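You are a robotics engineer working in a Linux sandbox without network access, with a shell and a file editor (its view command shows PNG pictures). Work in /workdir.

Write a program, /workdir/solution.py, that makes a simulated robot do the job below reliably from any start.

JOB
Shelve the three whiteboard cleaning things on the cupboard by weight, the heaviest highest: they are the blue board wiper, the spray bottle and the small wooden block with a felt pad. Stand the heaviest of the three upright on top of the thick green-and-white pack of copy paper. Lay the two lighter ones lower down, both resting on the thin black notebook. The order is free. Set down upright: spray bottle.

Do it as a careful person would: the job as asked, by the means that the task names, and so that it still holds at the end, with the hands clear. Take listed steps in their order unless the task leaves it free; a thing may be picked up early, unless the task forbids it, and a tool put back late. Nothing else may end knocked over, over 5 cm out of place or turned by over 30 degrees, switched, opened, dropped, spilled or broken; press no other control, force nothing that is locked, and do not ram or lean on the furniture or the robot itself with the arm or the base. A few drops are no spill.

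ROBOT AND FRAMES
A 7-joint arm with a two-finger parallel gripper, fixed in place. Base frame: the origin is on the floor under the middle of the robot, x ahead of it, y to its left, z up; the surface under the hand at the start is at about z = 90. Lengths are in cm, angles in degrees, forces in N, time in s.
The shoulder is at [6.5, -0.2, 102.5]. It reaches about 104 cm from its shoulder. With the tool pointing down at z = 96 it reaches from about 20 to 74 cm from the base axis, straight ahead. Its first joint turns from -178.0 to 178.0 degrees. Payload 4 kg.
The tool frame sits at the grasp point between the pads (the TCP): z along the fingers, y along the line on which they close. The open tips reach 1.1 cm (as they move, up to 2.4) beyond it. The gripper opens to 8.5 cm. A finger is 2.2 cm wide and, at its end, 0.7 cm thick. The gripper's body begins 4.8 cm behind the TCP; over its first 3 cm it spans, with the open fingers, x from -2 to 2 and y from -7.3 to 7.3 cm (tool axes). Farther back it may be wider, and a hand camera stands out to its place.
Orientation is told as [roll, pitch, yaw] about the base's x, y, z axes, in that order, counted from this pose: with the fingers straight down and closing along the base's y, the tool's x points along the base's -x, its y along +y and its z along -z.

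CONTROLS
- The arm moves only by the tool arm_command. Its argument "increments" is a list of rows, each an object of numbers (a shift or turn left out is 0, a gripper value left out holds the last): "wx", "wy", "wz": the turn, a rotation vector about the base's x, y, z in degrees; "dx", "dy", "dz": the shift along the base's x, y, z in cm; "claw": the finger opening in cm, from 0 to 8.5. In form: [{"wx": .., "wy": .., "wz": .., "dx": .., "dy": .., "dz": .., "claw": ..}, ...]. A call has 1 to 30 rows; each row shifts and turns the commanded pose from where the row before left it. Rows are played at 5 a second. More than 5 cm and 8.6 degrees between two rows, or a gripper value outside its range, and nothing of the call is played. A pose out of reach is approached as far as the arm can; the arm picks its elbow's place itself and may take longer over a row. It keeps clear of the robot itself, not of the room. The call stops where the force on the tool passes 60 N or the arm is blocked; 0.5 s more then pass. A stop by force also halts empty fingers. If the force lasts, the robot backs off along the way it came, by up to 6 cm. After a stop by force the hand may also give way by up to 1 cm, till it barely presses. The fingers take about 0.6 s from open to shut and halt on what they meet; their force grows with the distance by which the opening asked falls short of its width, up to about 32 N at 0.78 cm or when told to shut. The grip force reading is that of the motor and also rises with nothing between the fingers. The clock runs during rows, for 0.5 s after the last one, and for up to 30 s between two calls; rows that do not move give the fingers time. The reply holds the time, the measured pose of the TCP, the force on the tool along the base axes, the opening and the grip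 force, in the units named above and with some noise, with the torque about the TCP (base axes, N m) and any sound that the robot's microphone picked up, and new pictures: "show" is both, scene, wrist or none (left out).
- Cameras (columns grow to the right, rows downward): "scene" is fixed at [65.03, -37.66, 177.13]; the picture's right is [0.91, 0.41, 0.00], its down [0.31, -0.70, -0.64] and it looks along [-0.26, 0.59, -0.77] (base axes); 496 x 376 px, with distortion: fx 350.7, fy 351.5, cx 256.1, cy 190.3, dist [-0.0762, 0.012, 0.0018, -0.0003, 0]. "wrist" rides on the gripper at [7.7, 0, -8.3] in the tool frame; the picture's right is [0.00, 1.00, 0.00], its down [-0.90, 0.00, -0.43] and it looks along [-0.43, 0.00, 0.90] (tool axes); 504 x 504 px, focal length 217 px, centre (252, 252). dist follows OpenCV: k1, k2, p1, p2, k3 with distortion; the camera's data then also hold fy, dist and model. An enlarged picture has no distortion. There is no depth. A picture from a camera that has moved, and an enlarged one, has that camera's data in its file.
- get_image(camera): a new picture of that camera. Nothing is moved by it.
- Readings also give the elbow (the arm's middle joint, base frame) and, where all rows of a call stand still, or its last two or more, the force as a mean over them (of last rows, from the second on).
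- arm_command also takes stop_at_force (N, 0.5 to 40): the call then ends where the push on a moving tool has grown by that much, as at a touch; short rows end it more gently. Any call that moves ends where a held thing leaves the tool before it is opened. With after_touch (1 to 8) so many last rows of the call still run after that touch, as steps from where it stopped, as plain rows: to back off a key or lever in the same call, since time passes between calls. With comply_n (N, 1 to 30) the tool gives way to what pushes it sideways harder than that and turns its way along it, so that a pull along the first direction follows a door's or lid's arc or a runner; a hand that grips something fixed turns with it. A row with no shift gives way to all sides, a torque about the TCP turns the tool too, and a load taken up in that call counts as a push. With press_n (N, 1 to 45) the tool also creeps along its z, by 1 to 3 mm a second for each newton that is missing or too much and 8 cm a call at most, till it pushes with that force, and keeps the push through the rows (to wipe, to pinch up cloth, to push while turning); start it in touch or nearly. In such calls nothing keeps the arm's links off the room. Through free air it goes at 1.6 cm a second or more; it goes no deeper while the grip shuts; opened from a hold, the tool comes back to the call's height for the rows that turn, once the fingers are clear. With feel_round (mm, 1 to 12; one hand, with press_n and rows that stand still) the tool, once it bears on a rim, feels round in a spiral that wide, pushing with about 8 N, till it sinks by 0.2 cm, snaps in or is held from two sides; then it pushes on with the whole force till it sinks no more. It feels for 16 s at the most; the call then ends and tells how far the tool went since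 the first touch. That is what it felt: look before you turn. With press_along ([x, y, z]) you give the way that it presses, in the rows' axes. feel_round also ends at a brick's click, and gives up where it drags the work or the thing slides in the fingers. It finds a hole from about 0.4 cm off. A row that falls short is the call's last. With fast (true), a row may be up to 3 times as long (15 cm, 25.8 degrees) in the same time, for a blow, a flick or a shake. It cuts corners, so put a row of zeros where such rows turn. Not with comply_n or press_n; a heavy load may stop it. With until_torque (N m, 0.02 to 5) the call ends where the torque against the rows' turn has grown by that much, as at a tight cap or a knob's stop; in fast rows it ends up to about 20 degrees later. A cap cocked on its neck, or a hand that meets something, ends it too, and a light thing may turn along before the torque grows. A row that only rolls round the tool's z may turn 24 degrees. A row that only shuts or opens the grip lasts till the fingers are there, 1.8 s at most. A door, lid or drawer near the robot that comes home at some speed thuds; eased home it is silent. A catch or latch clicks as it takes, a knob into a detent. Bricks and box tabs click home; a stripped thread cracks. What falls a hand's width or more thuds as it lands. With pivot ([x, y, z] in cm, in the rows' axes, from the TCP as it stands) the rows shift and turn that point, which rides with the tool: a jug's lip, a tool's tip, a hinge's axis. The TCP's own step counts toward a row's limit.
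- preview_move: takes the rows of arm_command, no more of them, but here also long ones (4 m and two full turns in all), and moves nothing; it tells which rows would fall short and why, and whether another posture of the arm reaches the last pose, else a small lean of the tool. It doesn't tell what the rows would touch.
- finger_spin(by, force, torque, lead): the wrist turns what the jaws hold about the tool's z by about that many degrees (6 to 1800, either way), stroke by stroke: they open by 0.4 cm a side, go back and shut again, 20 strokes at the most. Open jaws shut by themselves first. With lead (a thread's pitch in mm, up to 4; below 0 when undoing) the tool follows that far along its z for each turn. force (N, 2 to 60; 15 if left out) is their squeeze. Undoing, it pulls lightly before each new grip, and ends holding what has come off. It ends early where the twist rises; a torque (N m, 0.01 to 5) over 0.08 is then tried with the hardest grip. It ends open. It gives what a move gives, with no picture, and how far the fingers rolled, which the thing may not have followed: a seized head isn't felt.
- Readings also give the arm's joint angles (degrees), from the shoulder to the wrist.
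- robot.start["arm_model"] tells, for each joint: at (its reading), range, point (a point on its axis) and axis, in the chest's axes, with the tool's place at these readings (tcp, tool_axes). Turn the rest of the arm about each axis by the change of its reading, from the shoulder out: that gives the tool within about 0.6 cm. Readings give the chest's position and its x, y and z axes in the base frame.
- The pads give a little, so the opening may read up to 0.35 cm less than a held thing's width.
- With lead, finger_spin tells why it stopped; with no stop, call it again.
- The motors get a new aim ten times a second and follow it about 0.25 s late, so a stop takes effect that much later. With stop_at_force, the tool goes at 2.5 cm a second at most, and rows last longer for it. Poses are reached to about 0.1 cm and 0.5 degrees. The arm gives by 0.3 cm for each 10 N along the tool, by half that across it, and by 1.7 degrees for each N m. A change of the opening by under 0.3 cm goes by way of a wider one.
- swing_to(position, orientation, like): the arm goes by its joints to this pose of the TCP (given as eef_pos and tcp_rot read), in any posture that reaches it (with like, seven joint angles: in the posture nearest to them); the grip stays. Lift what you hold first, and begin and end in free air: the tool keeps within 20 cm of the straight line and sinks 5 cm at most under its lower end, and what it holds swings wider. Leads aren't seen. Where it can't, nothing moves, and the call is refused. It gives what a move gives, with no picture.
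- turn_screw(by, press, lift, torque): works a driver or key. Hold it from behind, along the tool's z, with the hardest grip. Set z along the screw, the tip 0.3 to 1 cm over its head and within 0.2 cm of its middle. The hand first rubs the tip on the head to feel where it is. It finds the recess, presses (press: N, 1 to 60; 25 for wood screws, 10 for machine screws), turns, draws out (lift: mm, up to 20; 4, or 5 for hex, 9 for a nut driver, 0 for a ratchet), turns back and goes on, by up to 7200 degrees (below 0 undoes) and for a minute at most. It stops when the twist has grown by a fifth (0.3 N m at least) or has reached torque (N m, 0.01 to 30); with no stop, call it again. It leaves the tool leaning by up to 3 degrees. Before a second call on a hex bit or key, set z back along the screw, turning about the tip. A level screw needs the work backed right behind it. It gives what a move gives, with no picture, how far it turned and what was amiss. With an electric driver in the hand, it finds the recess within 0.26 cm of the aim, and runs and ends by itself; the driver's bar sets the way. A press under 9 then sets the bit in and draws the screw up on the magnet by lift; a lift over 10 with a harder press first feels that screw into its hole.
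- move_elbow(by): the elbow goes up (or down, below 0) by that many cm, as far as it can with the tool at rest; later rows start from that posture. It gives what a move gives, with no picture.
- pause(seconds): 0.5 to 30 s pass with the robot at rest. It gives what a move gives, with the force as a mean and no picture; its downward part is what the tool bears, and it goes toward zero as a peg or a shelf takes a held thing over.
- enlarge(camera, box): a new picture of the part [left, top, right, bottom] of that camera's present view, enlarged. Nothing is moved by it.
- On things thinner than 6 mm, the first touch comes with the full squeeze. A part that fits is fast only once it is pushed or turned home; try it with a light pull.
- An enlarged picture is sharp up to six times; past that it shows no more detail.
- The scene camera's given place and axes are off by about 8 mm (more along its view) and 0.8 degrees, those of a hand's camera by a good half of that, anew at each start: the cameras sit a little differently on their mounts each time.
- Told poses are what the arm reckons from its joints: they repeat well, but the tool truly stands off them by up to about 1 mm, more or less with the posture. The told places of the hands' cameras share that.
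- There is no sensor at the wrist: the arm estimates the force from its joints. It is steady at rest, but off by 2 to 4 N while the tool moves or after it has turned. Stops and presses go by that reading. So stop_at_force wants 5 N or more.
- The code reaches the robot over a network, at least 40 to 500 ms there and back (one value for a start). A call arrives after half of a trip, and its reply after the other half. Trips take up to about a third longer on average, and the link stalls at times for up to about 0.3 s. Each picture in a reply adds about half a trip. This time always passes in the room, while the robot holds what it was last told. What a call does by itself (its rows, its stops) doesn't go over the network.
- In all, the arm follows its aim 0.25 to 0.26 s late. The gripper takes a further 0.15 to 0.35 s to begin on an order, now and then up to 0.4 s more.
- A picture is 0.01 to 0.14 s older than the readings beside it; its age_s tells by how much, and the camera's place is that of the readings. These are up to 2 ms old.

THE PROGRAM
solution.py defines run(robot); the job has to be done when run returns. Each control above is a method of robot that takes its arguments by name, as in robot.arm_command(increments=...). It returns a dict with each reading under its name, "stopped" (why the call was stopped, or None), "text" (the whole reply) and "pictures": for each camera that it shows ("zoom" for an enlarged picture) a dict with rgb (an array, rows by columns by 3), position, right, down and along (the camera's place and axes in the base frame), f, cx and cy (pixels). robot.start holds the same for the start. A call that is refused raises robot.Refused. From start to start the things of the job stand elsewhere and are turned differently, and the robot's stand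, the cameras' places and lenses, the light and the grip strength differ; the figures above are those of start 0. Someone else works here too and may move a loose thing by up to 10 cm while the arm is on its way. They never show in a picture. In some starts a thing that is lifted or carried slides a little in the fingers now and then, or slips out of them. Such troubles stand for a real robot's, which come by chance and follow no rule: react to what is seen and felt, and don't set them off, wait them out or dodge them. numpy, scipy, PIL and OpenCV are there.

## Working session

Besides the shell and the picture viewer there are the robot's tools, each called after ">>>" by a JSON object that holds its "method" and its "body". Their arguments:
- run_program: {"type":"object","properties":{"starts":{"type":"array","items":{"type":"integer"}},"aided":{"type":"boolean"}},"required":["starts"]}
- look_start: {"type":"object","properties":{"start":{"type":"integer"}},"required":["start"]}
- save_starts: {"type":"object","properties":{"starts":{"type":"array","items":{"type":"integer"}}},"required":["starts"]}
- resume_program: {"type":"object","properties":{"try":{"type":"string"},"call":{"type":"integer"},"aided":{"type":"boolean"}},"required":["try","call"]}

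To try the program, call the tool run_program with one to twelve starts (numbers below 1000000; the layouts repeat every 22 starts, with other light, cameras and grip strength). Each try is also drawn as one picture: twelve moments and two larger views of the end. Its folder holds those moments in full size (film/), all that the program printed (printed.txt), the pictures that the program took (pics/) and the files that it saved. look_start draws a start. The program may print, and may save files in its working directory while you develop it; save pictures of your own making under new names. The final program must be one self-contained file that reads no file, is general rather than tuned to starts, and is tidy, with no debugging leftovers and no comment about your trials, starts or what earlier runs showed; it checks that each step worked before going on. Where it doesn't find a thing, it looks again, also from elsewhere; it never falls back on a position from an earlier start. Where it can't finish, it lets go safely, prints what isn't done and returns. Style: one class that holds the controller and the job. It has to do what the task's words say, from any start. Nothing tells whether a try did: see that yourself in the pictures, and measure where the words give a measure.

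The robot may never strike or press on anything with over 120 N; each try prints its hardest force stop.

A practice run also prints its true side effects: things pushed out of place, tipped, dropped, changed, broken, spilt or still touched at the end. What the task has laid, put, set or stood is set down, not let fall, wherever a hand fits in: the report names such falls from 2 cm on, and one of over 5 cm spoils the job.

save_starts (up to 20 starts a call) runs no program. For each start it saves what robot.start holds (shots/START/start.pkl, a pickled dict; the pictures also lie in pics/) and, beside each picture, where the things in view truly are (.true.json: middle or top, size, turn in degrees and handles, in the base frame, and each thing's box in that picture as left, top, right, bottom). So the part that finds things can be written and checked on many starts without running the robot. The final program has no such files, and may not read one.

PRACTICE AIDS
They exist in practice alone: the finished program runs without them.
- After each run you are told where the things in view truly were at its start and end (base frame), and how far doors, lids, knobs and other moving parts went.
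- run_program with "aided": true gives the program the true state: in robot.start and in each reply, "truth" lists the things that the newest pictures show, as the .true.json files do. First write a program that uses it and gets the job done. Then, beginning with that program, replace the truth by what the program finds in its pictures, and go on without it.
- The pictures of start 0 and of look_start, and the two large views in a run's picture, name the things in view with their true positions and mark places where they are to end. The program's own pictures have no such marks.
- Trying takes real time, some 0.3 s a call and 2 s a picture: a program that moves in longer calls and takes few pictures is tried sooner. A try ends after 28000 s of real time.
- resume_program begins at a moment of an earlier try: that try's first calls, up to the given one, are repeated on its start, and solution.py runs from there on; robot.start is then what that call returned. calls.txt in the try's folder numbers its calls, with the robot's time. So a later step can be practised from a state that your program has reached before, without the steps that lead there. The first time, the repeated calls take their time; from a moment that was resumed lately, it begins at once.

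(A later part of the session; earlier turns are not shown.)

```bash
cd /workdir && cat src/p4_job.py
```

```text
# ----------------------------------------------------------------------------------------- the job

HOP, OVERRUN, HIGH = 25.0, 2.5, TOP + 32
TOUCH, SLACK = 6.0, 8.0
TRIES = 10
# Where along the cupboard to look, how far the arm may turn toward the robot's mast, and the lookouts' stance.
SURVEYS = [((-0.55, 0, 0.55), 76, (44, 36, 15)), ((-0.65, 0.1, 0.65), 76, (48, 38, 24)),
           ((-0.9, 0, 0.9), 85, (52, 34, 8)), ((-0.7, -0.1, 0.45), 76, (41, 35, 8))]


class Setback(Exception):
    """A step did not work out and has to be planned anew."""


class Shelver:
    """Drives the arm, keeps track of the things on the cupboard and shelves them."""

    def __init__(self, robot):
        self.robot = robot
        self.reading = robot.start
        self.aim = self.tool
        self.load = None
        self.wood = self.mount = self.cupboard = None
        self.places = {}
        self.lost = set(MODELS)
        self.sightings = {name: [] for name in MODELS}
        self.handled, self.stowed = set(), set()
        self.surveys = 0
        self.regripping = False

    # ---- moving

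    @property
    def tool(self):
        return make_place(self.reading["eef_pos"], euler("xyz", self.reading["tcp_rot"]) * [-1, 1, -1])

    @property
    def pose(self):
        return tool_pose(self.aim)

    @property
    def opening(self):
        return float(np.clip(round(self.reading["grip_width"], 1), 0, OPEN))

    def play(self, poses, **guard):
        """Moves through poses, one to a row, and tells whether it got to the last; a touch ends it earlier."""
        rows = []
        for place in tool_place(poses):
            turn = Rotation.from_matrix(place[:3, :3] @ self.aim[:3, :3].T).as_rotvec(degrees=True)
            shift = place[:3, 3] - self.aim[:3, 3]
            rows.append(dict(zip(("dx", "dy", "dz", "wx", "wy", "wz"), map(float, (*shift, *turn)))))
            self.aim = place
        self.reading = self.robot.arm_command(increments=rows, **guard)
        stopped, miss = self.reading["stopped"] or "", self.tool - self.aim
        arrived = not stopped and length(miss[:3, 3]) < 0.7 and np.abs(miss[:3, :3]).max() < 0.05
        if not arrived:
            self.aim = self.tool
        if self.load and ("left the tool" in stopped or self.opening < 1):
            name = self.load.name
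            self.lose(name)
            raise Setback(f"the {name} slipped out of the fingers")
        if not arrived and "as much as was asked" not in stopped and "left the tool" not in stopped:
            raise Setback(stopped or "the arm fell short of its aim")
        return arrived

    def move(self, goal, pace):
        """Goes straight to a pose, starting and ending gently, at most pace cm to a row."""
        while True:
            step = goal - self.pose
            rows = max(1.6 * length(step[:3]) / pace, 1.6 * np.abs(step[3:]).sum() / min(8, 4 * pace), 2)
            calls = np.ceil(rows / 30)
            eased = (1 - np.cos(np.linspace(0, np.pi, int(np.ceil(rows / calls)) + 1)[1:])) / 2
            if self.play(self.pose + np.outer(eased / calls, step)) and calls == 1:
                return

    def feel_toward(self, goal, pace):
        """Creeps toward a pose and tells whether it met something; a touch counts if it recurs at the same spot."""
        touched = None
        while True:
            rows = int(np.clip(np.ceil(strides([self.pose, goal])[0] / pace), 2, 30))
            if self.play(np.linspace(self.pose, goal, rows + 1)[1:], stop_at_force=TOUCH):
                return False
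            if touched is not None and length(self.pose[:3] - touched) < 0.3:
                return True
            touched = self.pose[:3]

    def set_fingers(self, opening):
        self.reading = self.robot.arm_command(increments=[{"claw": float(opening)}, {}])

    def check_grip(self):
        """A slab that is held slackly or bears on something might drag things along, so it is put down at once."""
        insecure = self.reading["grip_force"] < SLACK or self.reading["ft_force"][2] > TOUCH
        if insecure and self.load and self.load.name != BOTTLE:
            self.let_go()
            raise Setback("the load no longer hung firm and free")

    def travel(self, goal, watched=()):
        """Follows a planned route to a pose, looking about on the way; False if a watched thing has moved."""
        while True:
            route = plan_route(self.pose, goal, self.opening, self.load, self.obstacles(), self.cupboard)
            if route is None:
                raise Setback("no clear route was found")
            hops = [np.linspace(start, end, int(stride / HOP) + 2)[1:]
                    for start, end, stride in zip(route, route[1:], strides(route))]
            for pose in np.vstack(hops):
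                self.check_grip()
                self.move(pose, 1.5 if self.load else 4.0)
                moved = self.look()
                if moved:
                    break
            if moved & set(watched):
                return False
            if np.allclose(pose, goal):
                return True

    def withdraw(self):
        """Draws the hand back along its fingers, as far as there is room, and looks at what it leaves."""
        poses = np.array([backed_off(self.pose, by) for by in np.linspace(0, STAND_OFF, 11)])
        places, obstacles = tool_place(poses), self.obstacles()
        gaps, room = clearance(places, hand_balls(self.opening), obstacles), reach(places[None], obstacles)
        clear = np.cumprod((gaps > min(gaps[0], 1) - 0.9) & (room > min(room[0], 0) - 2) & (poses[:, 2] < HIGH + 6))
        if clear.sum() > 1:
            self.move(poses[clear.sum() - 1], 1.5)
        self.look()

    def rise(self):
        """Raises the hand well above the things, turning the arm away from the robot's mast if it is near."""
        outward = self.pose[:3] - SHOULDER
        high = lookout(min(heading(outward), 55), length(outward[:2]), max(HIGH, self.pose[2]) - TOP)
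        self.move(np.append(high[:3], self.pose[3:]), 3.0)

    def swing(self, pose):
        """Goes by the joints to a pose in free air, ending with the elbow up."""
        place = tool_place(pose)
        angles = Rotation.from_matrix(place[:3, :3] * [-1, 1, -1]).as_euler("xyz", degrees=True)
        try:
            self.reading = self.robot.swing_to(position=pose[:3].tolist(), orientation=angles.tolist(),
                                               like=posture(place)[0].tolist())
            self.aim = self.tool
        except self.robot.Refused:
            self.move(pose, 4.0)

    def unwind(self):
        """While near upright, the upper arm can spin toward the end of its range; it is turned back in free air."""
        if abs(self.reading["joint angles"][2]) > 60:
            high = lookout(np.clip(heading(self.pose[:3] - SHOULDER), -70, 70))
            if not self.succeeds(self.travel, high):
                self.succeeds(self.move, self.pose + max(HIGH - self.pose[2], 0) * UP, 3.0)
            if self.pose[2] > HIGH - 2:
                self.swing(high)

    # ---- seeing

    def last_seen(self, *left_out):
        return {name: place for name, place in self.places.items() if name not in left_out}

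    def known(self, *left_out):
        return self.last_seen(*self.lost, *left_out)

    def obstacles(self, *left_out):
        """The robot's body, the wall and each thing where it was last seen, without the load."""
        wall = placed(self.cupboard.place, [box((-150, self.cupboard.half[1], 0), (150, 60, 150))])
        return ROBOT_BODY + wall + solids(self.last_seen(self.load and self.load.name, *left_out))

    def surroundings(self, name):
        """The obstacles round a thing, and the boxes that it rests on."""
        body = placed(self.places[name], MODELS[name].parts)[-1].place[None, :3, 3]
        under = {other: place for other, place in self.known(name).items()
                 if TOP < support(body, {other: place})[0] < body[0, 2]}
        return self.obstacles(name, *under), [self.cupboard] + solids(under)

    def lose(self, name):
        """Notes that a thing is no longer where it was thought to be; a load is presumed to have dropped."""
        if self.load and name == self.load.name:
            place = self.tool @ self.load.seat
            place[2, 3] += support(place[None, :3, 3], self.known(name))[0] - ground(name, place)
            self.places[name], self.load = place, None
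        self.lost.add(name)
        self.sightings[name] = []

    def snapshot(self):
        return self.robot.get_image(camera="wrist")["pictures"]["wrist"], self.tool, self.opening

    def look(self):
        """Takes a picture, follows the things in it and returns the names of those that have moved."""
        view = make_view(*self.snapshot(), self.wood, self.mount)
        discount_room(view, self.cupboard)
        swung = self.follow_load(view) if self.load else set()
        held = {self.load.name: self.tool @ self.load.seat} if self.load else {}
        self.places.update(held)
        view.evidence[:, silhouette(view, map(corners, solids(held)), 8)] = 0
        moved = {name for name in self.known(*held)
                 if not self.confirm(name, screened(view, solids(self.last_seen(name))))}
        for name in moved:
            self.lose(name)
        for name in self.lost:
            self.sightings[name] = self.sightings[name][-4:] + [view]
        for name in filter((moved - self.stowed).__contains__, MODELS):
            self.find_nearby(name)
        # One view is enough to keep clear of a shelf that has moved, but not to set things on it.
        self.lost |= moved & set(SHELF.values())
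        return moved | swung

    def follow_load(self, view):
        """Notes how the load now sits in the hand; the set returned holds its name if it has swung far."""
        name, seat = self.load.name, self.load.seat
        self.load = self.load._replace(seat=present_seat(name, self.tool, seat, view))
        return {name} if moved_by(name, seat, self.load.seat) > 3 else set()

    def confirm(self, name, view):
        """Improves a thing's place with a new view; False if the view shows that it isn't there any more."""
        model, place, views = MODELS[name], self.places[name], self.sightings[name][-4:] + [view]
        before = agreement(model, place, [view])
        if before.seen < IN_VIEW:
            return True
        fitted = refine(model, place, [view])
        after = agreement(model, fitted, [view])
        self.trace("confirm", name, before, after, moved_by(name, place, fitted), len(views) > 1 and sameness(model, place, views[-2:]))  # DEV
        gain = (after.mean - before.mean) * min(before.seen, after.seen)
        amiss = after.mean < ABSENT or (gain > 0.2 and moved_by(name, place, fitted) > 1.5)
        if amiss and (len(views) < 2 or sameness(model, place, views[-2:]) < SAME):
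            return False
        self.sightings[name] = views
        self.places[name] = refine(model, place, [view for view in views if agreement(model, place, [view]).mean > 0])
        return True

    def find(self, name, rests, region):
        self.sightings[name] = [screened(view, solids(self.known())) for view in self.sightings[name]]
        place = locate(name, rests, region, self.sightings[name], self.known(), self.cupboard)
        self.trace("find", name, place)  # DEV
        if place is not None:
            self.places[name] = place
            self.lost.discard(name)

    def find_nearby(self, name):
        """Searches for a thing that has been shifted a little."""
        place = self.places[name]
        self.find(name, [rest_of(name, place)], Box(make_place(place[:3, 3]), np.full(3, 13.0), 0.0))

    def find_lost(self):
        """Searches the whole cupboard. A thing that has been handled, or is long missing, may have fallen over."""
        for name in filter(self.lost.__contains__, MODELS):
            rests = MODELS[name].rests
            self.find(name, rests if name in self.handled or self.surveys > 4 else rests[:1], self.cupboard)

    def find_room(self, shots, mount):
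        """Finds the cupboard and its colour in the snapshots, and returns them as views."""
        self.wood = wood_colour([shot[0] for shot in shots])
        views = [make_view(*shot, self.wood, mount) for shot in shots]
        self.cupboard = find_cupboard(views)
        if self.cupboard is None:
            raise Setback("the cupboard was not seen")
        return views

    def next_lookouts(self):
        """Three poses that overlook the cupboard, the nearer end first; they differ from survey to survey."""
        shares, limit, stance = SURVEYS[self.surveys % len(SURVEYS)]
        self.surveys += 1
        spots = apply(self.cupboard.place, np.outer(shares, [self.cupboard.half[0], 0, 0]))
        poses = [lookout(azimuth, *stance) for azimuth in np.clip(heading(spots - SHOULDER), -limit, limit)]
        return min(poses, poses[::-1], key=lambda order: length(order[0][:2] - self.pose[:2]))

    def get_bearings(self):
        """Overlooks the cupboard, calibrates the hand camera on it and finds the things."""
        shots = [self.snapshot()]
        self.succeeds(self.rise)
        self.swing(lookout(np.clip(heading(self.pose[:3] - SHOULDER), -35, 35)))
        shots.append(self.snapshot())
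        for _ in range(2):
            self.find_room(shots, np.eye(4))
            for pose in self.next_lookouts():
                self.move(pose, 4.0)
                shots.append(self.snapshot())
        views = self.find_room(shots, np.eye(4))
        mount = fit_mount(grain_matches([shot[0] for shot in shots], views, self.cupboard))
        views = self.find_room(shots, mount)
        for view in views:
            discount_room(view, self.cupboard)
        self.mount, self.sightings = mount, {name: views for name in MODELS}
        self.find_lost()

    def survey(self):
        """Looks the whole cupboard over again, from other places than the last time."""
        for pose in self.next_lookouts():
            self.travel(pose)
            self.unwind()
            if self.opening < OPEN - 0.5:
                self.set_fingers(OPEN)
        self.find_lost()

    # ---- shelving

    def shelved(self, name):
        """Whether a thing has been set down and the pictures show it right way up and wholly on its shelf."""
        shelf = SHELF[name]
        if name not in self.stowed or {name, shelf} & self.lost:
            return False
        place = self.places[name]
        return inset(place, name, shelf, self.places[shelf]) > 0 and upright(place)

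    def choose_release(self, load, start):
        """How to set a load on its shelf, leaving room for what is still to come there; None if it can't be."""
        shelf = SHELF[load.name]
        waiting = [name for name in SHELF if name != load.name and SHELF[name] == shelf and not self.shelved(name)]
        spots = shelf_spots(load.name, load.rest, self.places[shelf], bool(waiting))
        floor = [self.cupboard] + solids({shelf: self.places[shelf]})
        return best_release(load, *spots, self.obstacles(load.name, shelf), floor, start)

    def choose_aside(self, rest):
        """How to set the load on a free part of the cupboard top, resting in the given way; None if it can't be."""
        spots = free_spots(self.tool @ self.load.seat, rest, self.cupboard, self.obstacles())
        return best_release(self.load, *spots, self.obstacles(), [self.cupboard], self.pose)

    def choose_grip(self, name):
        """The grip that is best for taking a thing and for setting it down again."""
        place, best, best_score = self.places[name], None, -np.inf
        for grip in varied(rank_grips(name, place, *self.surroundings(name)), 25):
            if grip.score <= best_score:
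                break
            load = hold(name, place, grip.pose, grip.width)
            release = self.choose_release(load, grip.pose)
            score = grip.score + (release.score if release else -5)
            if name == BOTTLE and not upright(place):
                score += righting(load, grip.pose, *self.surroundings(name))[1]
            if score > best_score:
                best, best_score = grip, score
        if best is None:
            self.lose(name)
            raise Setback(f"no grip on the {name} was found")
        return best

    def reach_for(self, name, grip):
        """Brings the open fingers round a thing, steering by pictures."""
        in_thing = np.linalg.inv(self.places[name]) @ tool_place(grip.pose)
        self.set_fingers(min(grip.opening, self.opening))
        if not self.travel(backed_off(grip.pose, STAND_OFF), [name]):
            raise Setback(f"the {name} is no longer where it was")
        self.set_fingers(grip.opening)
        for left in np.linspace(STAND_OFF, 0, 5)[1:]:
            pose = tool_pose(self.places[name] @ in_thing)
            if clearance(way_in(pose), hand_balls(grip.opening), self.surroundings(name)[0]).min() < -0.2:
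                raise Setback(f"the way to the {name} is not clear")
            if self.feel_toward(backed_off(pose, left), 0.5):
                raise Setback(f"the hand touched something on its way to the {name}")
            if name in self.look():
                raise Setback(f"the {name} is no longer where it was")

    def pick_up(self, name):
        """Takes a thing, checks by the fingers' width that they hold it, and lifts it."""
        grip = self.choose_grip(name)
        self.trace("grip", name, grip)  # DEV
        self.handled.add(name)
        self.reach_for(name, grip)
        self.set_fingers(0)
        self.stowed.discard(name)
        if abs(self.opening - grip.width) > 0.8:
            self.set_fingers(grip.opening)
            self.lose(name)
            raise Setback(f"the fingers did not close on the {name} as expected")
        self.load = hold(name, self.places[name], self.pose, grip.width)
        if name == BOTTLE and not upright(self.places[name]):
            for pose in righting(self.load, self.pose, *self.surroundings(name))[0][1:]:
                self.move(pose, 1.5)
        self.move(lifted(self.pose, self.load), 0.8)
        self.look()

    def set_down(self, release):
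        """Lowers the load till it bears on something, lets go and draws back."""
        load, name = self.load, self.load.name
        if not self.feel_toward(release.pose - OVERRUN * UP, 0.25):
            self.move(lifted(release.pose, load), 1.0)
            raise Setback(f"nothing was felt under the {name}")
        self.places[name], self.sightings[name], self.load = tool_place(release.pose) @ load.seat, [], None
        self.stowed.add(name)
        self.set_fingers(release.opening)
        if by_the_neck(load):
            # The fingers have room to open wide only below the trigger.
            self.feel_toward(release.pose - 2 / 3 * DUCK * UP, 0.25)
            self.set_fingers(OPEN)
            self.feel_toward(release.pose - DUCK * UP, 0.25)
        self.withdraw()

    def put_away(self, aside=False):
        """Carries the load to its shelf, or else to a free part of the cupboard top, and sets it down there."""
        name = self.load.name
        for _ in range(TRIES):
            seat = self.load.seat
            release = None if aside or SHELF[name] in self.lost else self.choose_release(self.load, self.pose)
            release = release or self.choose_aside(self.load.rest) or self.choose_aside(rest_of(name, self.tool @ seat))
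            self.trace("release", name, release)  # DEV
            arrived = release and self.travel(lifted(release.pose, self.load), MODELS)
            if arrived and moved_by(name, seat, self.load.seat) < 1.5:
                self.set_down(release)
                return
        raise Setback(f"no spot for the {name} was found")

    def shelve(self, name):
        """One try at getting a thing onto its shelf."""
        self.unwind()
        if {name, SHELF[name]} & self.lost:
            self.survey()
        missing = {name, SHELF[name]} & self.lost
        if missing:
            raise Setback(f"not seen: {', '.join(sorted(missing))}")
        if not self.shelved(name):
            self.pick_up(name)
            # A half-turned slab needs a second grip, and the bottle is carried more safely by its head.
            self.regripping = (by_the_neck(self.load) or not upright(self.load.rest)) and not self.regripping
            self.put_away(aside=self.regripping)

    def let_go(self):
        """Lowers the load straight down till it bears on whatever is below, and opens the fingers."""
        load = self.load
        below = ground(load.name, self.tool @ load.seat) - TOP
        self.succeeds(self.feel_toward, self.pose - (below + OVERRUN) * UP, 0.25)
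        if self.load:
            self.lose(load.name)
            self.set_fingers(load.opening)

    def succeeds(self, step, *arguments):
        try:
            step(*arguments)
            return True
        except (Setback, self.robot.Refused) as setback:
            print(f"Setback: {setback}")
            return False

    def attempt(self, step, *arguments):
        """Carries out a step; after a setback, it frees the hand and gets it clear."""
        if self.succeeds(step, *arguments) or self.mount is None:
            return
        if self.load and self.succeeds(self.put_away, True):
            return
        if self.load:
            self.let_go()
        self.succeeds(self.withdraw)

    def work(self):
        for _ in range(3):
            if self.mount is None:
                self.attempt(self.get_bearings)
        tries = dict.fromkeys(SHELF, 0 if self.mount is not None else TRIES)

        def due():
            return [name for name in SHELF if tries[name] < TRIES and not self.shelved(name)]

        if due() and self.lost:
            self.attempt(self.survey)
        while due():
            name = min(due(), key=lambda name: tries[name] // 4)
            tries[name] += 1
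            self.attempt(self.shelve, name)
            if not due():
                self.attempt(self.survey)
        for name in SHELF:
            print(f"The {name} is on the {SHELF[name]}." if self.shelved(name)
                  else f"Not done: the {name} is not known to be on the {SHELF[name]}.")


def run(robot):
    Shelver(robot).work()
```

```bash
cd /workdir && cat src/p3_plan.py; cat dev/x_tip.py; ls runs/041_start360 runs/041_start360/film
```

```text
# ---------------------------------------------------------------------------------------- planning

STAND_OFF, LIFT, DUCK, ROOMY = 10.0, 3.5, 2.1, 3.0
HEAD, NECK = 2.4, 2.7
SLANT = 45
UP = np.array([0, 0, 1.0, 0, 0, 0])

Grip = namedtuple("Grip", "pose opening width score")
Load = namedtuple("Load", "name seat rest width opening")


def backed_off(poses, by):
    """The poses drawn back along their fingers."""
    poses = np.array(poses, float)
    poses[..., :3] -= by * tool_place(poses)[..., :3, 2]
    return poses


def sag(load):
    """The extra room below a load: a slab may slide and swing down, the farther the more it is held off centre."""
    x, _, z, _ = load.seat @ MODELS[load.name].hull.place[:, 3]
    return 0.0 if load.name == BOTTLE else 1 + 1.3 * np.hypot(x, z - 1)


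def lifted(pose, load):
    """The pose raised to the height at which the load is carried."""
    return pose + (LIFT + sag(load)) * UP


def way_in(poses):
    """Tool places on the straight way in to each pose, and on the lift above it."""
    steps = [backed_off(poses, by) for by in (0, 1.5, 3, 5, 7.5, STAND_OFF)]
    return tool_place(steps + [poses + share * LIFT * UP for share in (0.5, 1.4)])


def reach(places, obstacles):
    """Per column of places, the least room in the joints; negative where the forearm comes near something."""
    joints, elbows = posture(places)
    return np.minimum(joint_room(joints), 10 * (forearm_clearance(places, elbows, obstacles) - 1.5)).min(0)


def next_rest(name, place, poses):
    """The number of the best rest that each grip can bring a slab to: reversing a slant turns it by a quarter."""
    before, after = (tool_place(poses * [1, 1, 1, 1, 0, way]) for way in (1, -1))
    now, turned = rest_number(name, place), rest_number(name, after @ np.linalg.inv(before) @ place)
    return np.where(np.abs(poses[..., 5]) > SLANT - 5, np.minimum(now, turned), now)


def hold(name, place, pose, width):
    """A thing as it sits in the shut fingers, which turn flat sides square to their pads."""
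    if name != BOTTLE:
        seat = np.linalg.inv(tool_place(pose * [1, 1, 1, 1, 0, 1])) @ place
        return Load(name, seat, MODELS[name].rests[next_rest(name, place, pose)], width, min(width + 2, OPEN))
    if width == HEAD:
        place = place @ level_place((0, 0, 0), wrap(2 * (pose[3] - heading(place[:3, 0]))) / 2)
    return Load(name, np.linalg.inv(tool_place(pose)) @ place, np.eye(4), width, width + (4 if width == HEAD else 1.8))


def by_the_neck(load):
    return load.name == BOTTLE and load.width == NECK


def slab_grips(name, place):
    """Ways to take a box from above: poses, the width between the fingers, and how much each is liked."""
    hull = placed(place, [MODELS[name].hull])[0]
    vertical = np.abs(hull.place[2, :3]).argmax()
    for across, along in permutations(set(range(3)) - {vertical}):
        width, spare = 2 * hull.half[across], max(hull.half[along] - 1.7, 0)
        if width > OPEN - 1:
            continue
        tilts = [0, -10, 10, -20, 20, -30, 30, SLANT] + [-SLANT] * (not upright(place))
        shift, raised, flip, roll, tilt = grid(np.linspace(-spare, spare, 7 if spare > 1 else 3), [0, 0.7, 1.3],
                                               [0, 180], range(-15, 16, 5), tilts).T
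        poses = np.column_stack([hull.place[:3, 3] + np.outer(shift, hull.place[:3, along]),
                                 heading(hull.place[:3, along]) + flip, roll, tilt])
        poses = backed_off(poses, np.where(np.abs(tilt) == SLANT, tip_reach(width) - 0.1, 1.0)[:, None])
        balls = hand_balls(width)
        tips = (apply(tool_place(poses), balls[:, :3])[..., 2] - balls[:, 3]).min(1)
        poses[:, 2] += np.maximum(ground(name, place) - tips, -0.8) + 0.4 + raised
        liking = -0.09 * np.abs(roll) - 0.012 * np.abs(tilt - 5) - (tilt == -SLANT)
        liking -= 0.2 * np.abs(shift) + 0.1 * shift ** 2 + 2 * raised
        liking += 5 * (next_rest(name, place, poses) < rest_number(name, place))
        yield tool_pose(tool_place(poses)), width, liking


def bottle_grips(place, obstacles):
    """Ways to take the bottle, by the flats of its head or by the neck under its collar, never by the trigger.

    Steep grips are liked best, since out of them a slipping bottle drops onto its foot. The fingers may meet
    the head askew if the bottle has room to turn. At the neck, the trigger should point away from the hand.
    """
    if upright(place):
        yaw, tilt = grid([0, 180], range(-25, 71, 5)).T
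        height = np.maximum(18.8 + 2.35 * np.cos(np.radians(tilt)) + 1.1 * np.sin(np.radians(np.abs(tilt))), 20.9)
        for skew in range(-45, 46, 15):
            turning = place @ level_place((0, 0, 0), np.linspace(0, skew, 5))
            gaps = clearance(turning, fill_with_balls(MODELS[BOTTLE].parts), obstacles)
            if gaps.min() > min(gaps[0] - 0.1, 0.5):
                head = np.column_stack([0 * yaw, 0 * yaw, height, yaw + skew, 0 * yaw, tilt])
                yield tool_pose(place @ tool_place(head)), HEAD, -0.025 * np.abs(tilt) - 0.035 * abs(skew)
        yaw, tilt = grid(range(-90, 91, 10), [70, 80, 90]).T
    else:
        yaw, tilt = grid(range(-180, 180, 10), [60, 70, 80, 90, 100, 115, -60, -75, -90, -105]).T
    neck = np.column_stack([0 * yaw, 0 * yaw, 16.1 - 1.1 / np.abs(np.sin(np.radians(tilt))), yaw, 0 * yaw, tilt])
    away = tool_place(neck)[:, 0, 2]
    neck, liking = neck[away > -0.4], np.minimum(away[away > -0.4], 0.7) - 3.8
    for shallower in (0.4, 1.0, 1.4, 1.7):
        yield tool_pose(place @ tool_place(backed_off(neck, shallower))), NECK, liking - shallower ** 3 / 3


def rank_grips(name, place, obstacles, floor):
    """The grips on a thing that the arm reaches with the hand clear of all else, best first."""
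    parts, plays, grips = placed(place, MODELS[name].parts), np.array([0.55, 0.8, 1.1, 1.6, 2.4, 3]), []
    for poses, width, liking in bottle_grips(place, obstacles) if name == BOTTLE else slab_grips(name, place):
        room = reach(way_in(poses), obstacles)
        some = (room > 0) & (np.abs(poses[:, 4]) < 50)
        way, openings = way_in(poses)[:, some], np.minimum(width + 2 * plays, OPEN)
        around = np.array([clearance(way, hand_balls(opening), obstacles).min(0) for opening in openings])
        own = np.array([clearance(way[:6], hand_balls(opening), parts).min(0) for opening in openings])
        if name == BOTTLE and width == NECK:
            own = np.minimum(own, 2 * clearance(way[0], hand_balls(width), parts[2:4]))
        scores = (2 * np.sqrt(np.clip(around, 0, ROOMY)) + 1.5 * np.sqrt(np.clip(own, 0, 1.6)) + 0.01 * plays[:, None]
                  + np.minimum(room[some], 15) / 15 + liking[some])
        scores[(around < 0.2) | (own < 0.35) | (clearance(way[0], hand_balls(width), floor) < 0.3)] = -np.inf
        grips += [Grip(pose, openings[best], width, score)
                  for pose, best, score in zip(poses[some], scores.argmax(0), scores.max(0)) if score > -np.inf]
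    return sorted(grips, key=lambda grip: -grip.score)


def righting(load, pose, obstacles, floor):
    """Poses that raise a fallen bottle about the edge of its foot, as far as there is room, and their score."""
    place = tool_place(pose) @ load.seat
    lean, hinge = np.arccos(place[2, 2]), np.cross(place[:3, 2], [0, 0, 1])
    around = np.linspace(0, 2 * np.pi, 25)
    rim = np.column_stack([3.8 * np.cos(around), 2.3 * np.sin(around), 0 * around])
    edge = min(apply(place, rim), key=lambda point: point[2])
    shares, body, options = np.linspace(0, 1, 20), fill_with_balls(MODELS[BOTTLE].parts), []
    for twist in range(-90, 91, 30):
        turns = Rotation.from_rotvec(np.outer(shares * lean, hinge / length(hinge))).as_matrix()
        places = level_place(edge, twist * shares ** 2) @ make_place(axes=turns) @ make_place(-edge) @ place
        places[:, 2, 3] += edge[2] + 0.7 * shares - apply(places, rim)[..., 2].min(1)
        tools = places @ np.linalg.inv(load.seat)
        poses, room = tool_pose(tools), reach(tools[None], obstacles + floor)
        hand, own = clearance(tools, hand_balls(load.width), obstacles + floor), clearance(places, body, obstacles)
        smooth = np.append(True, strides(poses) < 8)
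        count = max(np.cumprod(smooth & (room > 0) & (hand > min(hand[0] - 0.1, 1))
                               & (own > min(own[0] - 0.3, 0.5))).sum(), 1)
        score = -3 * np.sin(min(lean * (1 - shares[count - 1]), np.pi / 2)) - 0.005 * abs(twist)
        options.append((poses[:count], score))
    return max(options, key=lambda option: option[1])


def varied(grips, count):
    """The first few grips that each differ clearly from those before."""
    chosen = []
    for grip in grips:
        if len(chosen) < count and all(strides([grip.pose, other.pose])[0] > 2 for other in chosen):
            chosen.append(grip)
    return chosen


def inset(places, name, shelf, shelf_place):
    """How far inside the shelf's edges a thing lies at each of the places."""
    foot = corners(MODELS[name].parts[-1])
    local = apply(np.linalg.inv(shelf_place) @ places, foot)[..., :2]
    return (MODELS[shelf].hull.half[:2] - np.abs(local)).min((-1, -2))


def shelf_spots(name, rest, shelf_place, leave_room):
    """Places for a thing on its shelf, and how much each is liked."""
    shelf = SHELF[name]
    half = MODELS[shelf].hull.half
    if name == BOTTLE:
        spots = grid(np.arange(-10, 11, 2.5), np.arange(-6, 7, 2), [2 * half[2]], range(0, 360, 15))
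    else:
        spots = grid(np.arange(-6, 6.5, 1), np.arange(-4, 4.5, 1), [2 * half[2]], range(0, 360, 15))
    places = shelf_place @ level_place(spots[:, :3], spots[:, 3]) @ rest
    inside = inset(places, name, shelf, shelf_place)
    if name == BOTTLE:
        liking = 0.4 * np.minimum(inside - 5, 0) - 0.05 * length(spots[:, :2])
    else:
        liking = 1.2 * np.minimum(inside - 2, 0) + 0.1 * np.minimum(inside - 4, 0)
    if leave_room:
        along = apply(np.linalg.inv(shelf_place) @ places, corners(MODELS[name].hull))[..., 0]
        liking += 0.6 * np.minimum(np.maximum(along.min(1), -along.max(1)) - 2.3, 0)
    usable = inside > (2 if name == BOTTLE else 0.5)
    return places[usable], liking[usable]


def free_spots(near, rest, cupboard, obstacles):
    """Places for a thing on the cupboard top, and how much each is liked: near, and with room for the hand above.

    A half-turned slab should have its top toward the robot, as the next quarter turn starts from that side.
    """
    spots = grid(*(np.arange(8 - half, half - 8, 3) for half in cupboard.half[:2]), [TOP / 2], range(0, 360, 30))
    places = cupboard.place @ level_place(spots[:, :3], spots[:, 3]) @ rest
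    room = clearance(make_place(places[:, :3, 3]), np.array([[0, 0, 22, 10]]), obstacles)
    inward = SHOULDER[:2] - places[:, :2, 3]
    toward = (places[:, :2, 2] * inward).sum(1) / length(inward)
    return places, 0.3 * np.minimum(room, 0) - 0.1 * length(places[:, :3, 3] - near[:3, 3]) + 1.5 * (toward - 1)


def best_release(load, spots, liking, obstacles, floor, start):
    """The best pose and opening for setting the load down at one of the spots, or None; scores are at most 0."""
    poses = tool_pose(spots @ np.linalg.inv(load.seat))
    room = reach(way_in(poses)[[0, 5, 7]], obstacles)
    twist = poses[:, 3] - heading(poses[:, :3] - SHOULDER) - start[3] + heading(start[:3] - SHOULDER)
    scores = liking + np.minimum(room - 15, 0) / 12 - 0.003 * np.abs(twist)
    order = [index for index in np.argsort(-scores) if room[index] > 0]
    best = None
    for first in range(0, len(order), 80):
        some = order[first:first + 80]
        if best and best.score >= scores[some[0]]:
            break
        own = clearance(spots[some], fill_with_balls(MODELS[load.name].parts), obstacles)
        way, hand = way_in(poses[some]), hand_balls(load.opening)
        gap = np.minimum(own, clearance(way, hand, obstacles).min(0)) * (clearance(way[1], hand, floor) > 0.7)
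        if by_the_neck(load):
            ducked = way_in(poses[some] - DUCK * UP)
            gap = np.minimum(gap, clearance(ducked, hand_balls(OPEN), obstacles + floor).min(0))
        total = np.where(gap > 0.5, scores[some] + 0.6 * np.minimum(gap - ROOMY, 0), -np.inf)
        if total.max() > (best.score if best else -np.inf):
            best = Grip(poses[some][total.argmax()], load.opening, load.width, total.max())
    return best


def lookout(azimuth, radius=44, height=36, tilt=15):
    """A pose high over the cupboard from which the hand camera looks down on it."""
    x, y, _ = SHOULDER + radius * level_place((0, 0, 0), azimuth)[:3, 0]
    return np.array([x, y, TOP + height, azimuth, 0, tilt])


def strides(poses):
    """The lengths of the steps between poses, with turning counted as travel of the hand."""
    steps = np.diff(poses, axis=-2)
    return np.hypot(length(steps[..., :3]), 0.15 * length(steps[..., 3:]))


def plan_route(start, goal, opening, load, obstacles, cupboard):
    """Waypoints from start to goal that keep the hand and its load clear and in reach, or None.

    A load is kept low and over the cupboard, and is taken round tall things rather than over them.
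    It is given more room than the bare hand, as it may slide down in the fingers.
    """
    balls = hand_balls(opening)
    if load:
        body = fill_with_balls(placed(load.seat, MODELS[load.name].parts))
        balls = np.vstack([balls, body])
    tall = [part._replace(half=part.half + [0, 0, 99]) for part in obstacles if part.half[2] > 4]
    everything = obstacles + [cupboard]
    end_gaps = clearance(tool_place([start, goal]), balls, everything)
    least_room = min(reach(tool_place([[start], [goal]]), obstacles)[0] - 1, 0)

    def judge(routes, samples):
        """The cost of each route, and whether it may be driven."""
        legs = np.linspace(routes[:, :-1], routes[:, 1:], samples, endpoint=False, axis=2)
        poses = np.concatenate([legs.reshape(len(routes), -1, 6), routes[:, -1:]], axis=1)
        steps, places = strides(poses), tool_place(poses[:, 1:])
        gone = np.cumsum(steps, axis=1)
        gaps = clearance(places, balls, everything)
        wanted, needed = (np.minimum(np.minimum(end_gaps[0] + rate * gone, end_gaps[1] + rate * (gone[:, -1:] - gone)),
                                     most) for rate, most in ((0.4, ROOMY), (0.05, 2.6 if load else 1.5)))
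        room = reach(places[None], obstacles)
        wound = (np.abs(np.diff(posture(places)[0], axis=1)) > 120).any((1, 2))
        toll = 1 + 3 * np.maximum(wanted - gaps, 0) + 60 * np.maximum(needed - gaps, 0)
        toll += 0.1 * np.maximum(8 - room, 0) + 6 * np.maximum(least_room + 1 - room, 0)
        if load:
            points = apply(places, corners(placed(load.seat, [MODELS[load.name].hull])[0]))
            middle, fall = points.mean(-2), points[..., 2].min(-1) - TOP
            edge = distance(middle, cupboard._replace(half=cupboard.half + [0, 0, 99]))
            over = np.min([distance(middle, part) for part in tall], axis=0)
            toll += 0.08 * fall ** 2 + 1.5 * np.maximum(edge + 8, 0) + 2 * np.maximum(7 - over, 0)
            sagged = make_place((0, 0, -sag(load))) @ places
            toll += 4 * np.clip(ROOMY - clearance(sagged, body, everything), 0, sag(load))
        fit = (gaps > needed - 0.25).all(1) & (room > least_room).all(1) & ~wound
        return (toll * steps).sum(1) + 1e4 * wound, fit, (wanted - gaps).max(1)

    direct = np.array([start, goal])
    _, fit, squeeze = judge(direct[None], 80)
    if fit[0] and squeeze[0] < 0.5 and (not load or strides(direct)[0] < 15):
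        return direct
    rng = np.random.default_rng()
    spread = np.outer([0, 1, 1, 1, 0], [8, 8, 6, 25, 0, 0] if load else [8, 8, 8, 25, 3, 12])
    for _ in range(3):
        routes = np.linspace(start, goal, 5) + np.zeros((6, 1, 1))
        routes[2:, 1], routes[2:, 3] = start, goal
        for route, height in zip(routes[1:], (26, 0, 14, 20, 28)):
            route[1:4, 2] = np.maximum(route[1:4, 2], TOP + height)
        for size in (1.5, 1.2, 1, 0.8, 0.6, 0.5, 0.4, 0.3, 0.2, 0.15, 0.1):
            noise = size * spread * rng.normal(size=(42, 5, 6)) * (rng.random((42, 5, 1)) < 0.6)
            routes = np.vstack([routes, np.repeat(routes, 7, axis=0) + noise])
            routes = routes[np.unique(judge(routes, 8)[0], return_index=True)[1][:6]]
        choices = [routes[0][[0, *kept, 4]] for count in range(4) for kept in combinations((1, 2, 3), count)]
        verdicts = [judge(route[None], 120 // (len(route) - 1)) for route in choices]
        costs = [cost[0] * (1 + 0.03 * len(route)) if fit[0] else np.inf
                 for route, (cost, fit, _) in zip(choices, verdicts)]
        if min(costs) < np.inf:
            return choices[np.argmin(costs)]
    return None


def _hook(s):
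    orig=s.put_away; done=[]
    def put_away(aside=False):
        if done or s.load.name!=BOTTLE: return orig(aside)
        done.append(1); rng=np.random.default_rng(int(s.robot.start['pictures']['wrist']['rgb'].sum()))
        rel=s.choose_release(s.load,s.pose); route=plan_route(s.pose,rel.pose+LIFT*UP,s.opening,s.load,s.obstacles(),s.cupboard)
        cum=np.r_[0,np.cumsum(strides(route))]; d=cum[-1]*rng.uniform(0.15,0.75)
        for p in route[1:][cum[1:]<d]: s.move(p,2)
        s.move(np.array([np.interp(d,cum,c) for c in route.T]),2)
        place=s.tool@s.load.seat; body=fill_with_balls(MODELS[BOTTLE].parts); opts=[]
        for a in rng.permutation(np.arange(0,360,15)):
            u=level_place((0,0,0),a)[:3,0]; R=Rotation.from_rotvec(np.radians(36)*np.cross([0,0,1],u)).as_matrix(); piv=place[:3,3]+[0,0,8]
            new=make_place(piv,R)@make_place(-piv)@place; t=(new@np.linalg.inv(s.load.seat))[None]; end=new[:3,3]+np.outer(np.linspace(0,23,9),u); end[:,2]=95
            if reach(t[None],s.obstacles())[0]>3 and clearance(t,hand_balls(5.),s.obstacles()+[s.cupboard])[0]>1 and clearance(new[None],body,s.obstacles())[0]>0.3 and distance(end[5]-[0,0,20],s.cupboard)<0 and distance(end,solids({GLUE:s.places[GLUE]})[0]).min()>7: opts.append((a,t[0]))
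        s.move(tool_pose(opts[0][1]),1.5); s.lose(BOTTLE); s.set_fingers(8.5); raise Setback("TIPPED toward %d"%opts[0][0])
    s.put_away=put_away
    del SHELF[WIPER],SHELF[BLOCK]
runs/041_start360:
calls.txt
film
film.png
log.pkl
pics
printed.txt
solution.py

runs/041_start360/film:
00_0s.png
01_16s.png
02_62s.png
03_77s.png
04_89s.png
05_110s.png
06_142s.png
07_168s.png
08_191s.png
09_216s.png
10_257s.png
11_279s.png
```

```bash
cd /workdir && python3 dev/lg.py 041_start342 30 200 | grep -v get_image | head -130; cat runs/041_start342/printed.txt | tail -20
```

```text
31 arm_c 2 claw t83 [ 54.3  36.2 111.4  67.8   0.1  20.3] w 2.4 fz 0.4 
32 arm_c 7  t85 [ 54.3  36.2 114.9  67.8   0.2  20.2] w 2.4 fz -5.1 
34 arm_c 6  t89 [ 57.1  30.4 115.   51.1   0.2  20.2] w 2.4 fz -4.7 
35 arm_c 15  t92 [ 61.   23.6 112.3  55.2  33.5  34.8] w 2.4 fz -5.1 
36 arm_c 2 claw t94 [ 61.   23.5 112.4  55.4  33.7  35. ] w 8.52 fz 1.4 
37 arm_c 11  t98 [ 61.5  16.3 119.1  55.3  33.8  35.1] w 8.52 fz -0.2 
39 arm_c 23  t105 [ 58.    2.8 124.    2.7   0.2   8.3] w 8.52 fz 0.5 
41 arm_c 8  t108 [ 51.   19.1 123.9  23.1   0.    8.3] w 8.52 fz 1.4 
43 arm_c 8  t112 [ 44.   35.6 124.   42.9   0.3   8. ] w 8.52 fz 0.8 
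45 arm_c 8  t117 [ 27.3  43.6 124.   63.6   0.    8.4] w 8.52 fz 0.2 
47 arm_c 8  t121 [ 10.8  51.8 124.   84.4   0.3   8.1] w 8.52 fz 0.6 
   find spray bottle (array([58.65, 34.06, 92.43]), np.float64(-0.0), array([-9.38,  6.57, -1.2 ]))
49 arm_c 2  t142 [ 10.8  51.6 125.   84.3   0.3   8.2] w 8.52 fz 0.1 
51 arm_c 6  t145 [ 15.9  39.7 125.   76.1   0.4   8.4] w 8.52 fz -0.5 
53 arm_c 8  t149 [ 33.2  30.6 125.   48.3   0.3   8.3] w 8.52 fz 1.0 
55 arm_c 9  t153 [ 44.5  14.  124.9  19.8   0.4   8.4] w 8.52 fz 1.1 
   find spray bottle (array([59.08, 34.25, 91.48]), np.float64(-0.0), array([-8.95,  6.75, -1.69]))
   grip spray bottle [ 70.9  25.8  92.8 144.3   0.5 -13.9] [ 3.8  2.7 -2.6]
57 arm_c 2 claw t172 [ 44.5  14.1 124.9  19.7   0.3   8.4] w 3.84 fz 0.8 
58 arm_c 15  t176 [ 56.8  20.6 113.7  81.8   0.4  -2.7] w 3.84 fz 1.0 
60 arm_c 15  t181 [ 69.   27.2 102.5 144.1   0.9 -13.5] w 3.84 fz 0.8 
62 arm_c 2 claw t184 [ 69.   27.2 102.5 144.    0.9 -13.5] w 3.84 fz 0.6 
63 arm_c 6 G t186 [ 69.3  26.6 100.1 145.    0.6 -13.8] w 3.84 fz 0.9 
65 arm_c 6 G t189 [ 69.8  26.2  97.7 145.1   0.6 -13.8] w 3.84 fz -0.2 
67 arm_c 5 G t192 [ 70.1  25.9  95.2 145.    0.6 -13.8] w 3.79 fz 0.2 
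69 arm_c 6 G t196 [ 70.5  25.5  92.8 146.1   0.6 -13.8] w 3.79 fz 1.4 
71 arm_c 2 claw t198 [ 70.6  25.4  92.9 146.    0.6 -13.7] w 2.83 fz 1.6 
72 arm_c 2  t200 [ 70.2  25.6  93.9 146.2   0.7 -18.5] w 2.83 fz -5.6 
73 arm_c 2  t201 [ 69.9  25.8  95.3 146.1   0.2 -23.4] w 2.81 fz -4.3 
74 arm_c 2  t202 [ 69.4  26.1  96.4 146.1   0.3 -28.2] w 2.81 fz -4.4 
75 arm_c 2  t203 [ 68.9  26.5  97.6 146.1   0.1 -33. ] w 2.81 fz -5.0 
76 arm_c 2  t205 [ 68.3  26.9  98.6 145.9   0.1 -37.7] w 2.81 fz -5.1 
77 arm_c 2  t206 [ 67.6  27.3  99.7 145.9  -0.2 -42.6] w 2.81 fz -4.8 
78 arm_c 2  t207 [ 66.8  27.8 100.6 145.9  -0.1 -47.2] w 2.81 fz -4.7 
79 arm_c 2  t208 [ 66.   28.3 101.5 146.   -0.4 -51.9] w 2.81 fz -3.5 
80 arm_c 2  t210 [ 65.1  28.9 102.2 145.8  -0.3 -56.7] w 2.81 fz -2.2 
81 arm_c 2  t211 [ 64.1  29.6 102.9 146.   -0.1 -61.4] w 2.81 fz -3.0 
82 arm_c 2  t212 [ 63.2  30.1 103.6 146.1  -0.5 -66.5] w 2.81 fz -3.8 
83 arm_c 2  t213 [ 62.2  30.8 104.  146.1  -0.4 -71.3] w 2.81 fz -2.8 
84 arm_c 2  t214 [ 61.2  31.4 104.4 146.3  -0.6 -76. ] w 2.81 fz -2.2 
85 arm_c 2  t216 [ 60.1  32.2 104.7 146.   -0.7 -80.8] w 2.81 fz -4.4 
86 arm_c 2  t217 [ 59.1  32.8 104.9 146.4  -0.5 -85.7] w 2.81 fz -2.6 
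87 arm_c 2  t218 [ 58.   33.4 105.  146.5  -0.8 -90.1] w 2.81 fz -5.1 
88 arm_c 2  t219 [ 57.   34.2 105.  146.5  -0.9 -95.1] w 2.81 fz -4.7 
89 arm_c 7  t222 [ 57.   34.1 108.5 146.5  -1.  -95. ] w 2.81 fz -5.1 
   release spray bottle [ 55.4  39.6 104.9 195.   -0.9 -95. ] [ 4.5  2.7 -4.2]
91 arm_c 8  t226 [ 55.   35.9 109.8 174.1  -1.  -94.7] w 2.81 fz -5.0 
93 arm_c 6  t228 [ 55.4  39.5 108.3 194.8  -0.8 -94.4] w 2.83 fz -4.7 
Setback: TIPPED toward 300
Setback: no grip on the spray bottle was found
Setback: no spot for the spray bottle was found
Setback: no spot for the spray bottle was foundTraceback (most recent call last):
  File "/workdir/dev/lg.py", line 16, in <module>
    elif k[0] in('grip','release'): print('  ',k[0],k[1],k[2][0].round(1),np.round(k[2][1:],1))
                                                         ~~~~^^^
TypeError: 'NoneType' object is not subscriptable
```

```bash
cd /workdir && cat dev/lg.py; sed -i "s/elif k\[0\] in('grip','release'): print/elif k[0] in('grip','release') and k[2] is None: print('  ',k[0],k[1],None)\n    elif k[0] in('grip','release'): print/" dev/lg.py; python3 dev/lg.py 041_start342 88 200 -v | uniq -c | head -150
```

```text
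from common import *
def load(run): return pickle.load(open(sorted(glob.glob(f'/workdir/runs/*{run}/log.pkl'))[-1],'rb'))
def toolof(r): return make_place(r["eef_pos"], euler("xyz", r["tcp_rot"]) * [-1, 1, -1])
if __name__=='__main__':
  L=load(sys.argv[1]); lo,hi=(int(sys.argv[2]),int(sys.argv[3])) if len(sys.argv)>3 else (0,9999); n=-1; conf=''; T={}; full='-v' in sys.argv
  for name,k,r,t in L:
    if name!='trace': n+=1
    if 'truth' in r: T.update(truth_places(r['truth']))
    if not lo<=n<=hi: continue
    if name=='trace':
        if k[0]=='confirm': conf+=' %s %.2f>%.2f(%.1f) %.1f;'%(k[1][:4],k[2][0],k[3][0],k[2][1],k[4]); continue
    if conf and full: print('     ',conf)
    conf=''
    if name=='trace':
        if k[0]=='find': print('   find',k[1],None if k[2] is None else (k[2][:3,3],k[2][2,2].round(1),err(k[1],k[2],T[k[1]]) if k[1] in T else ''))
        elif k[0] in('grip','release'): print('  ',k[0],k[1],k[2][0].round(1),np.round(k[2][1:],1))
        else: print('  ',*k)
    elif 'eef_pos' in r:
        inc=k.get('increments',[])
        print(n,name[:5],len(inc) or '','claw' if inc and 'claw' in inc[0] else 'G' if 'stop_at_force' in k else '','t%.0f'%r['clock'],*( ('F',r['mean force']) if name=='pause' else (tool_pose(toolof(r)).round(1),'w',r['grip_width'],'fz',r['ft_force'][2])),(r.get('stopped') or '')[:60])
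    else: print(n,name[:9],r.get('refused',''))  File "/workdir/dev/lg.py", line 18
    else: print('  ',*k)
IndentationError: unexpected indent
```

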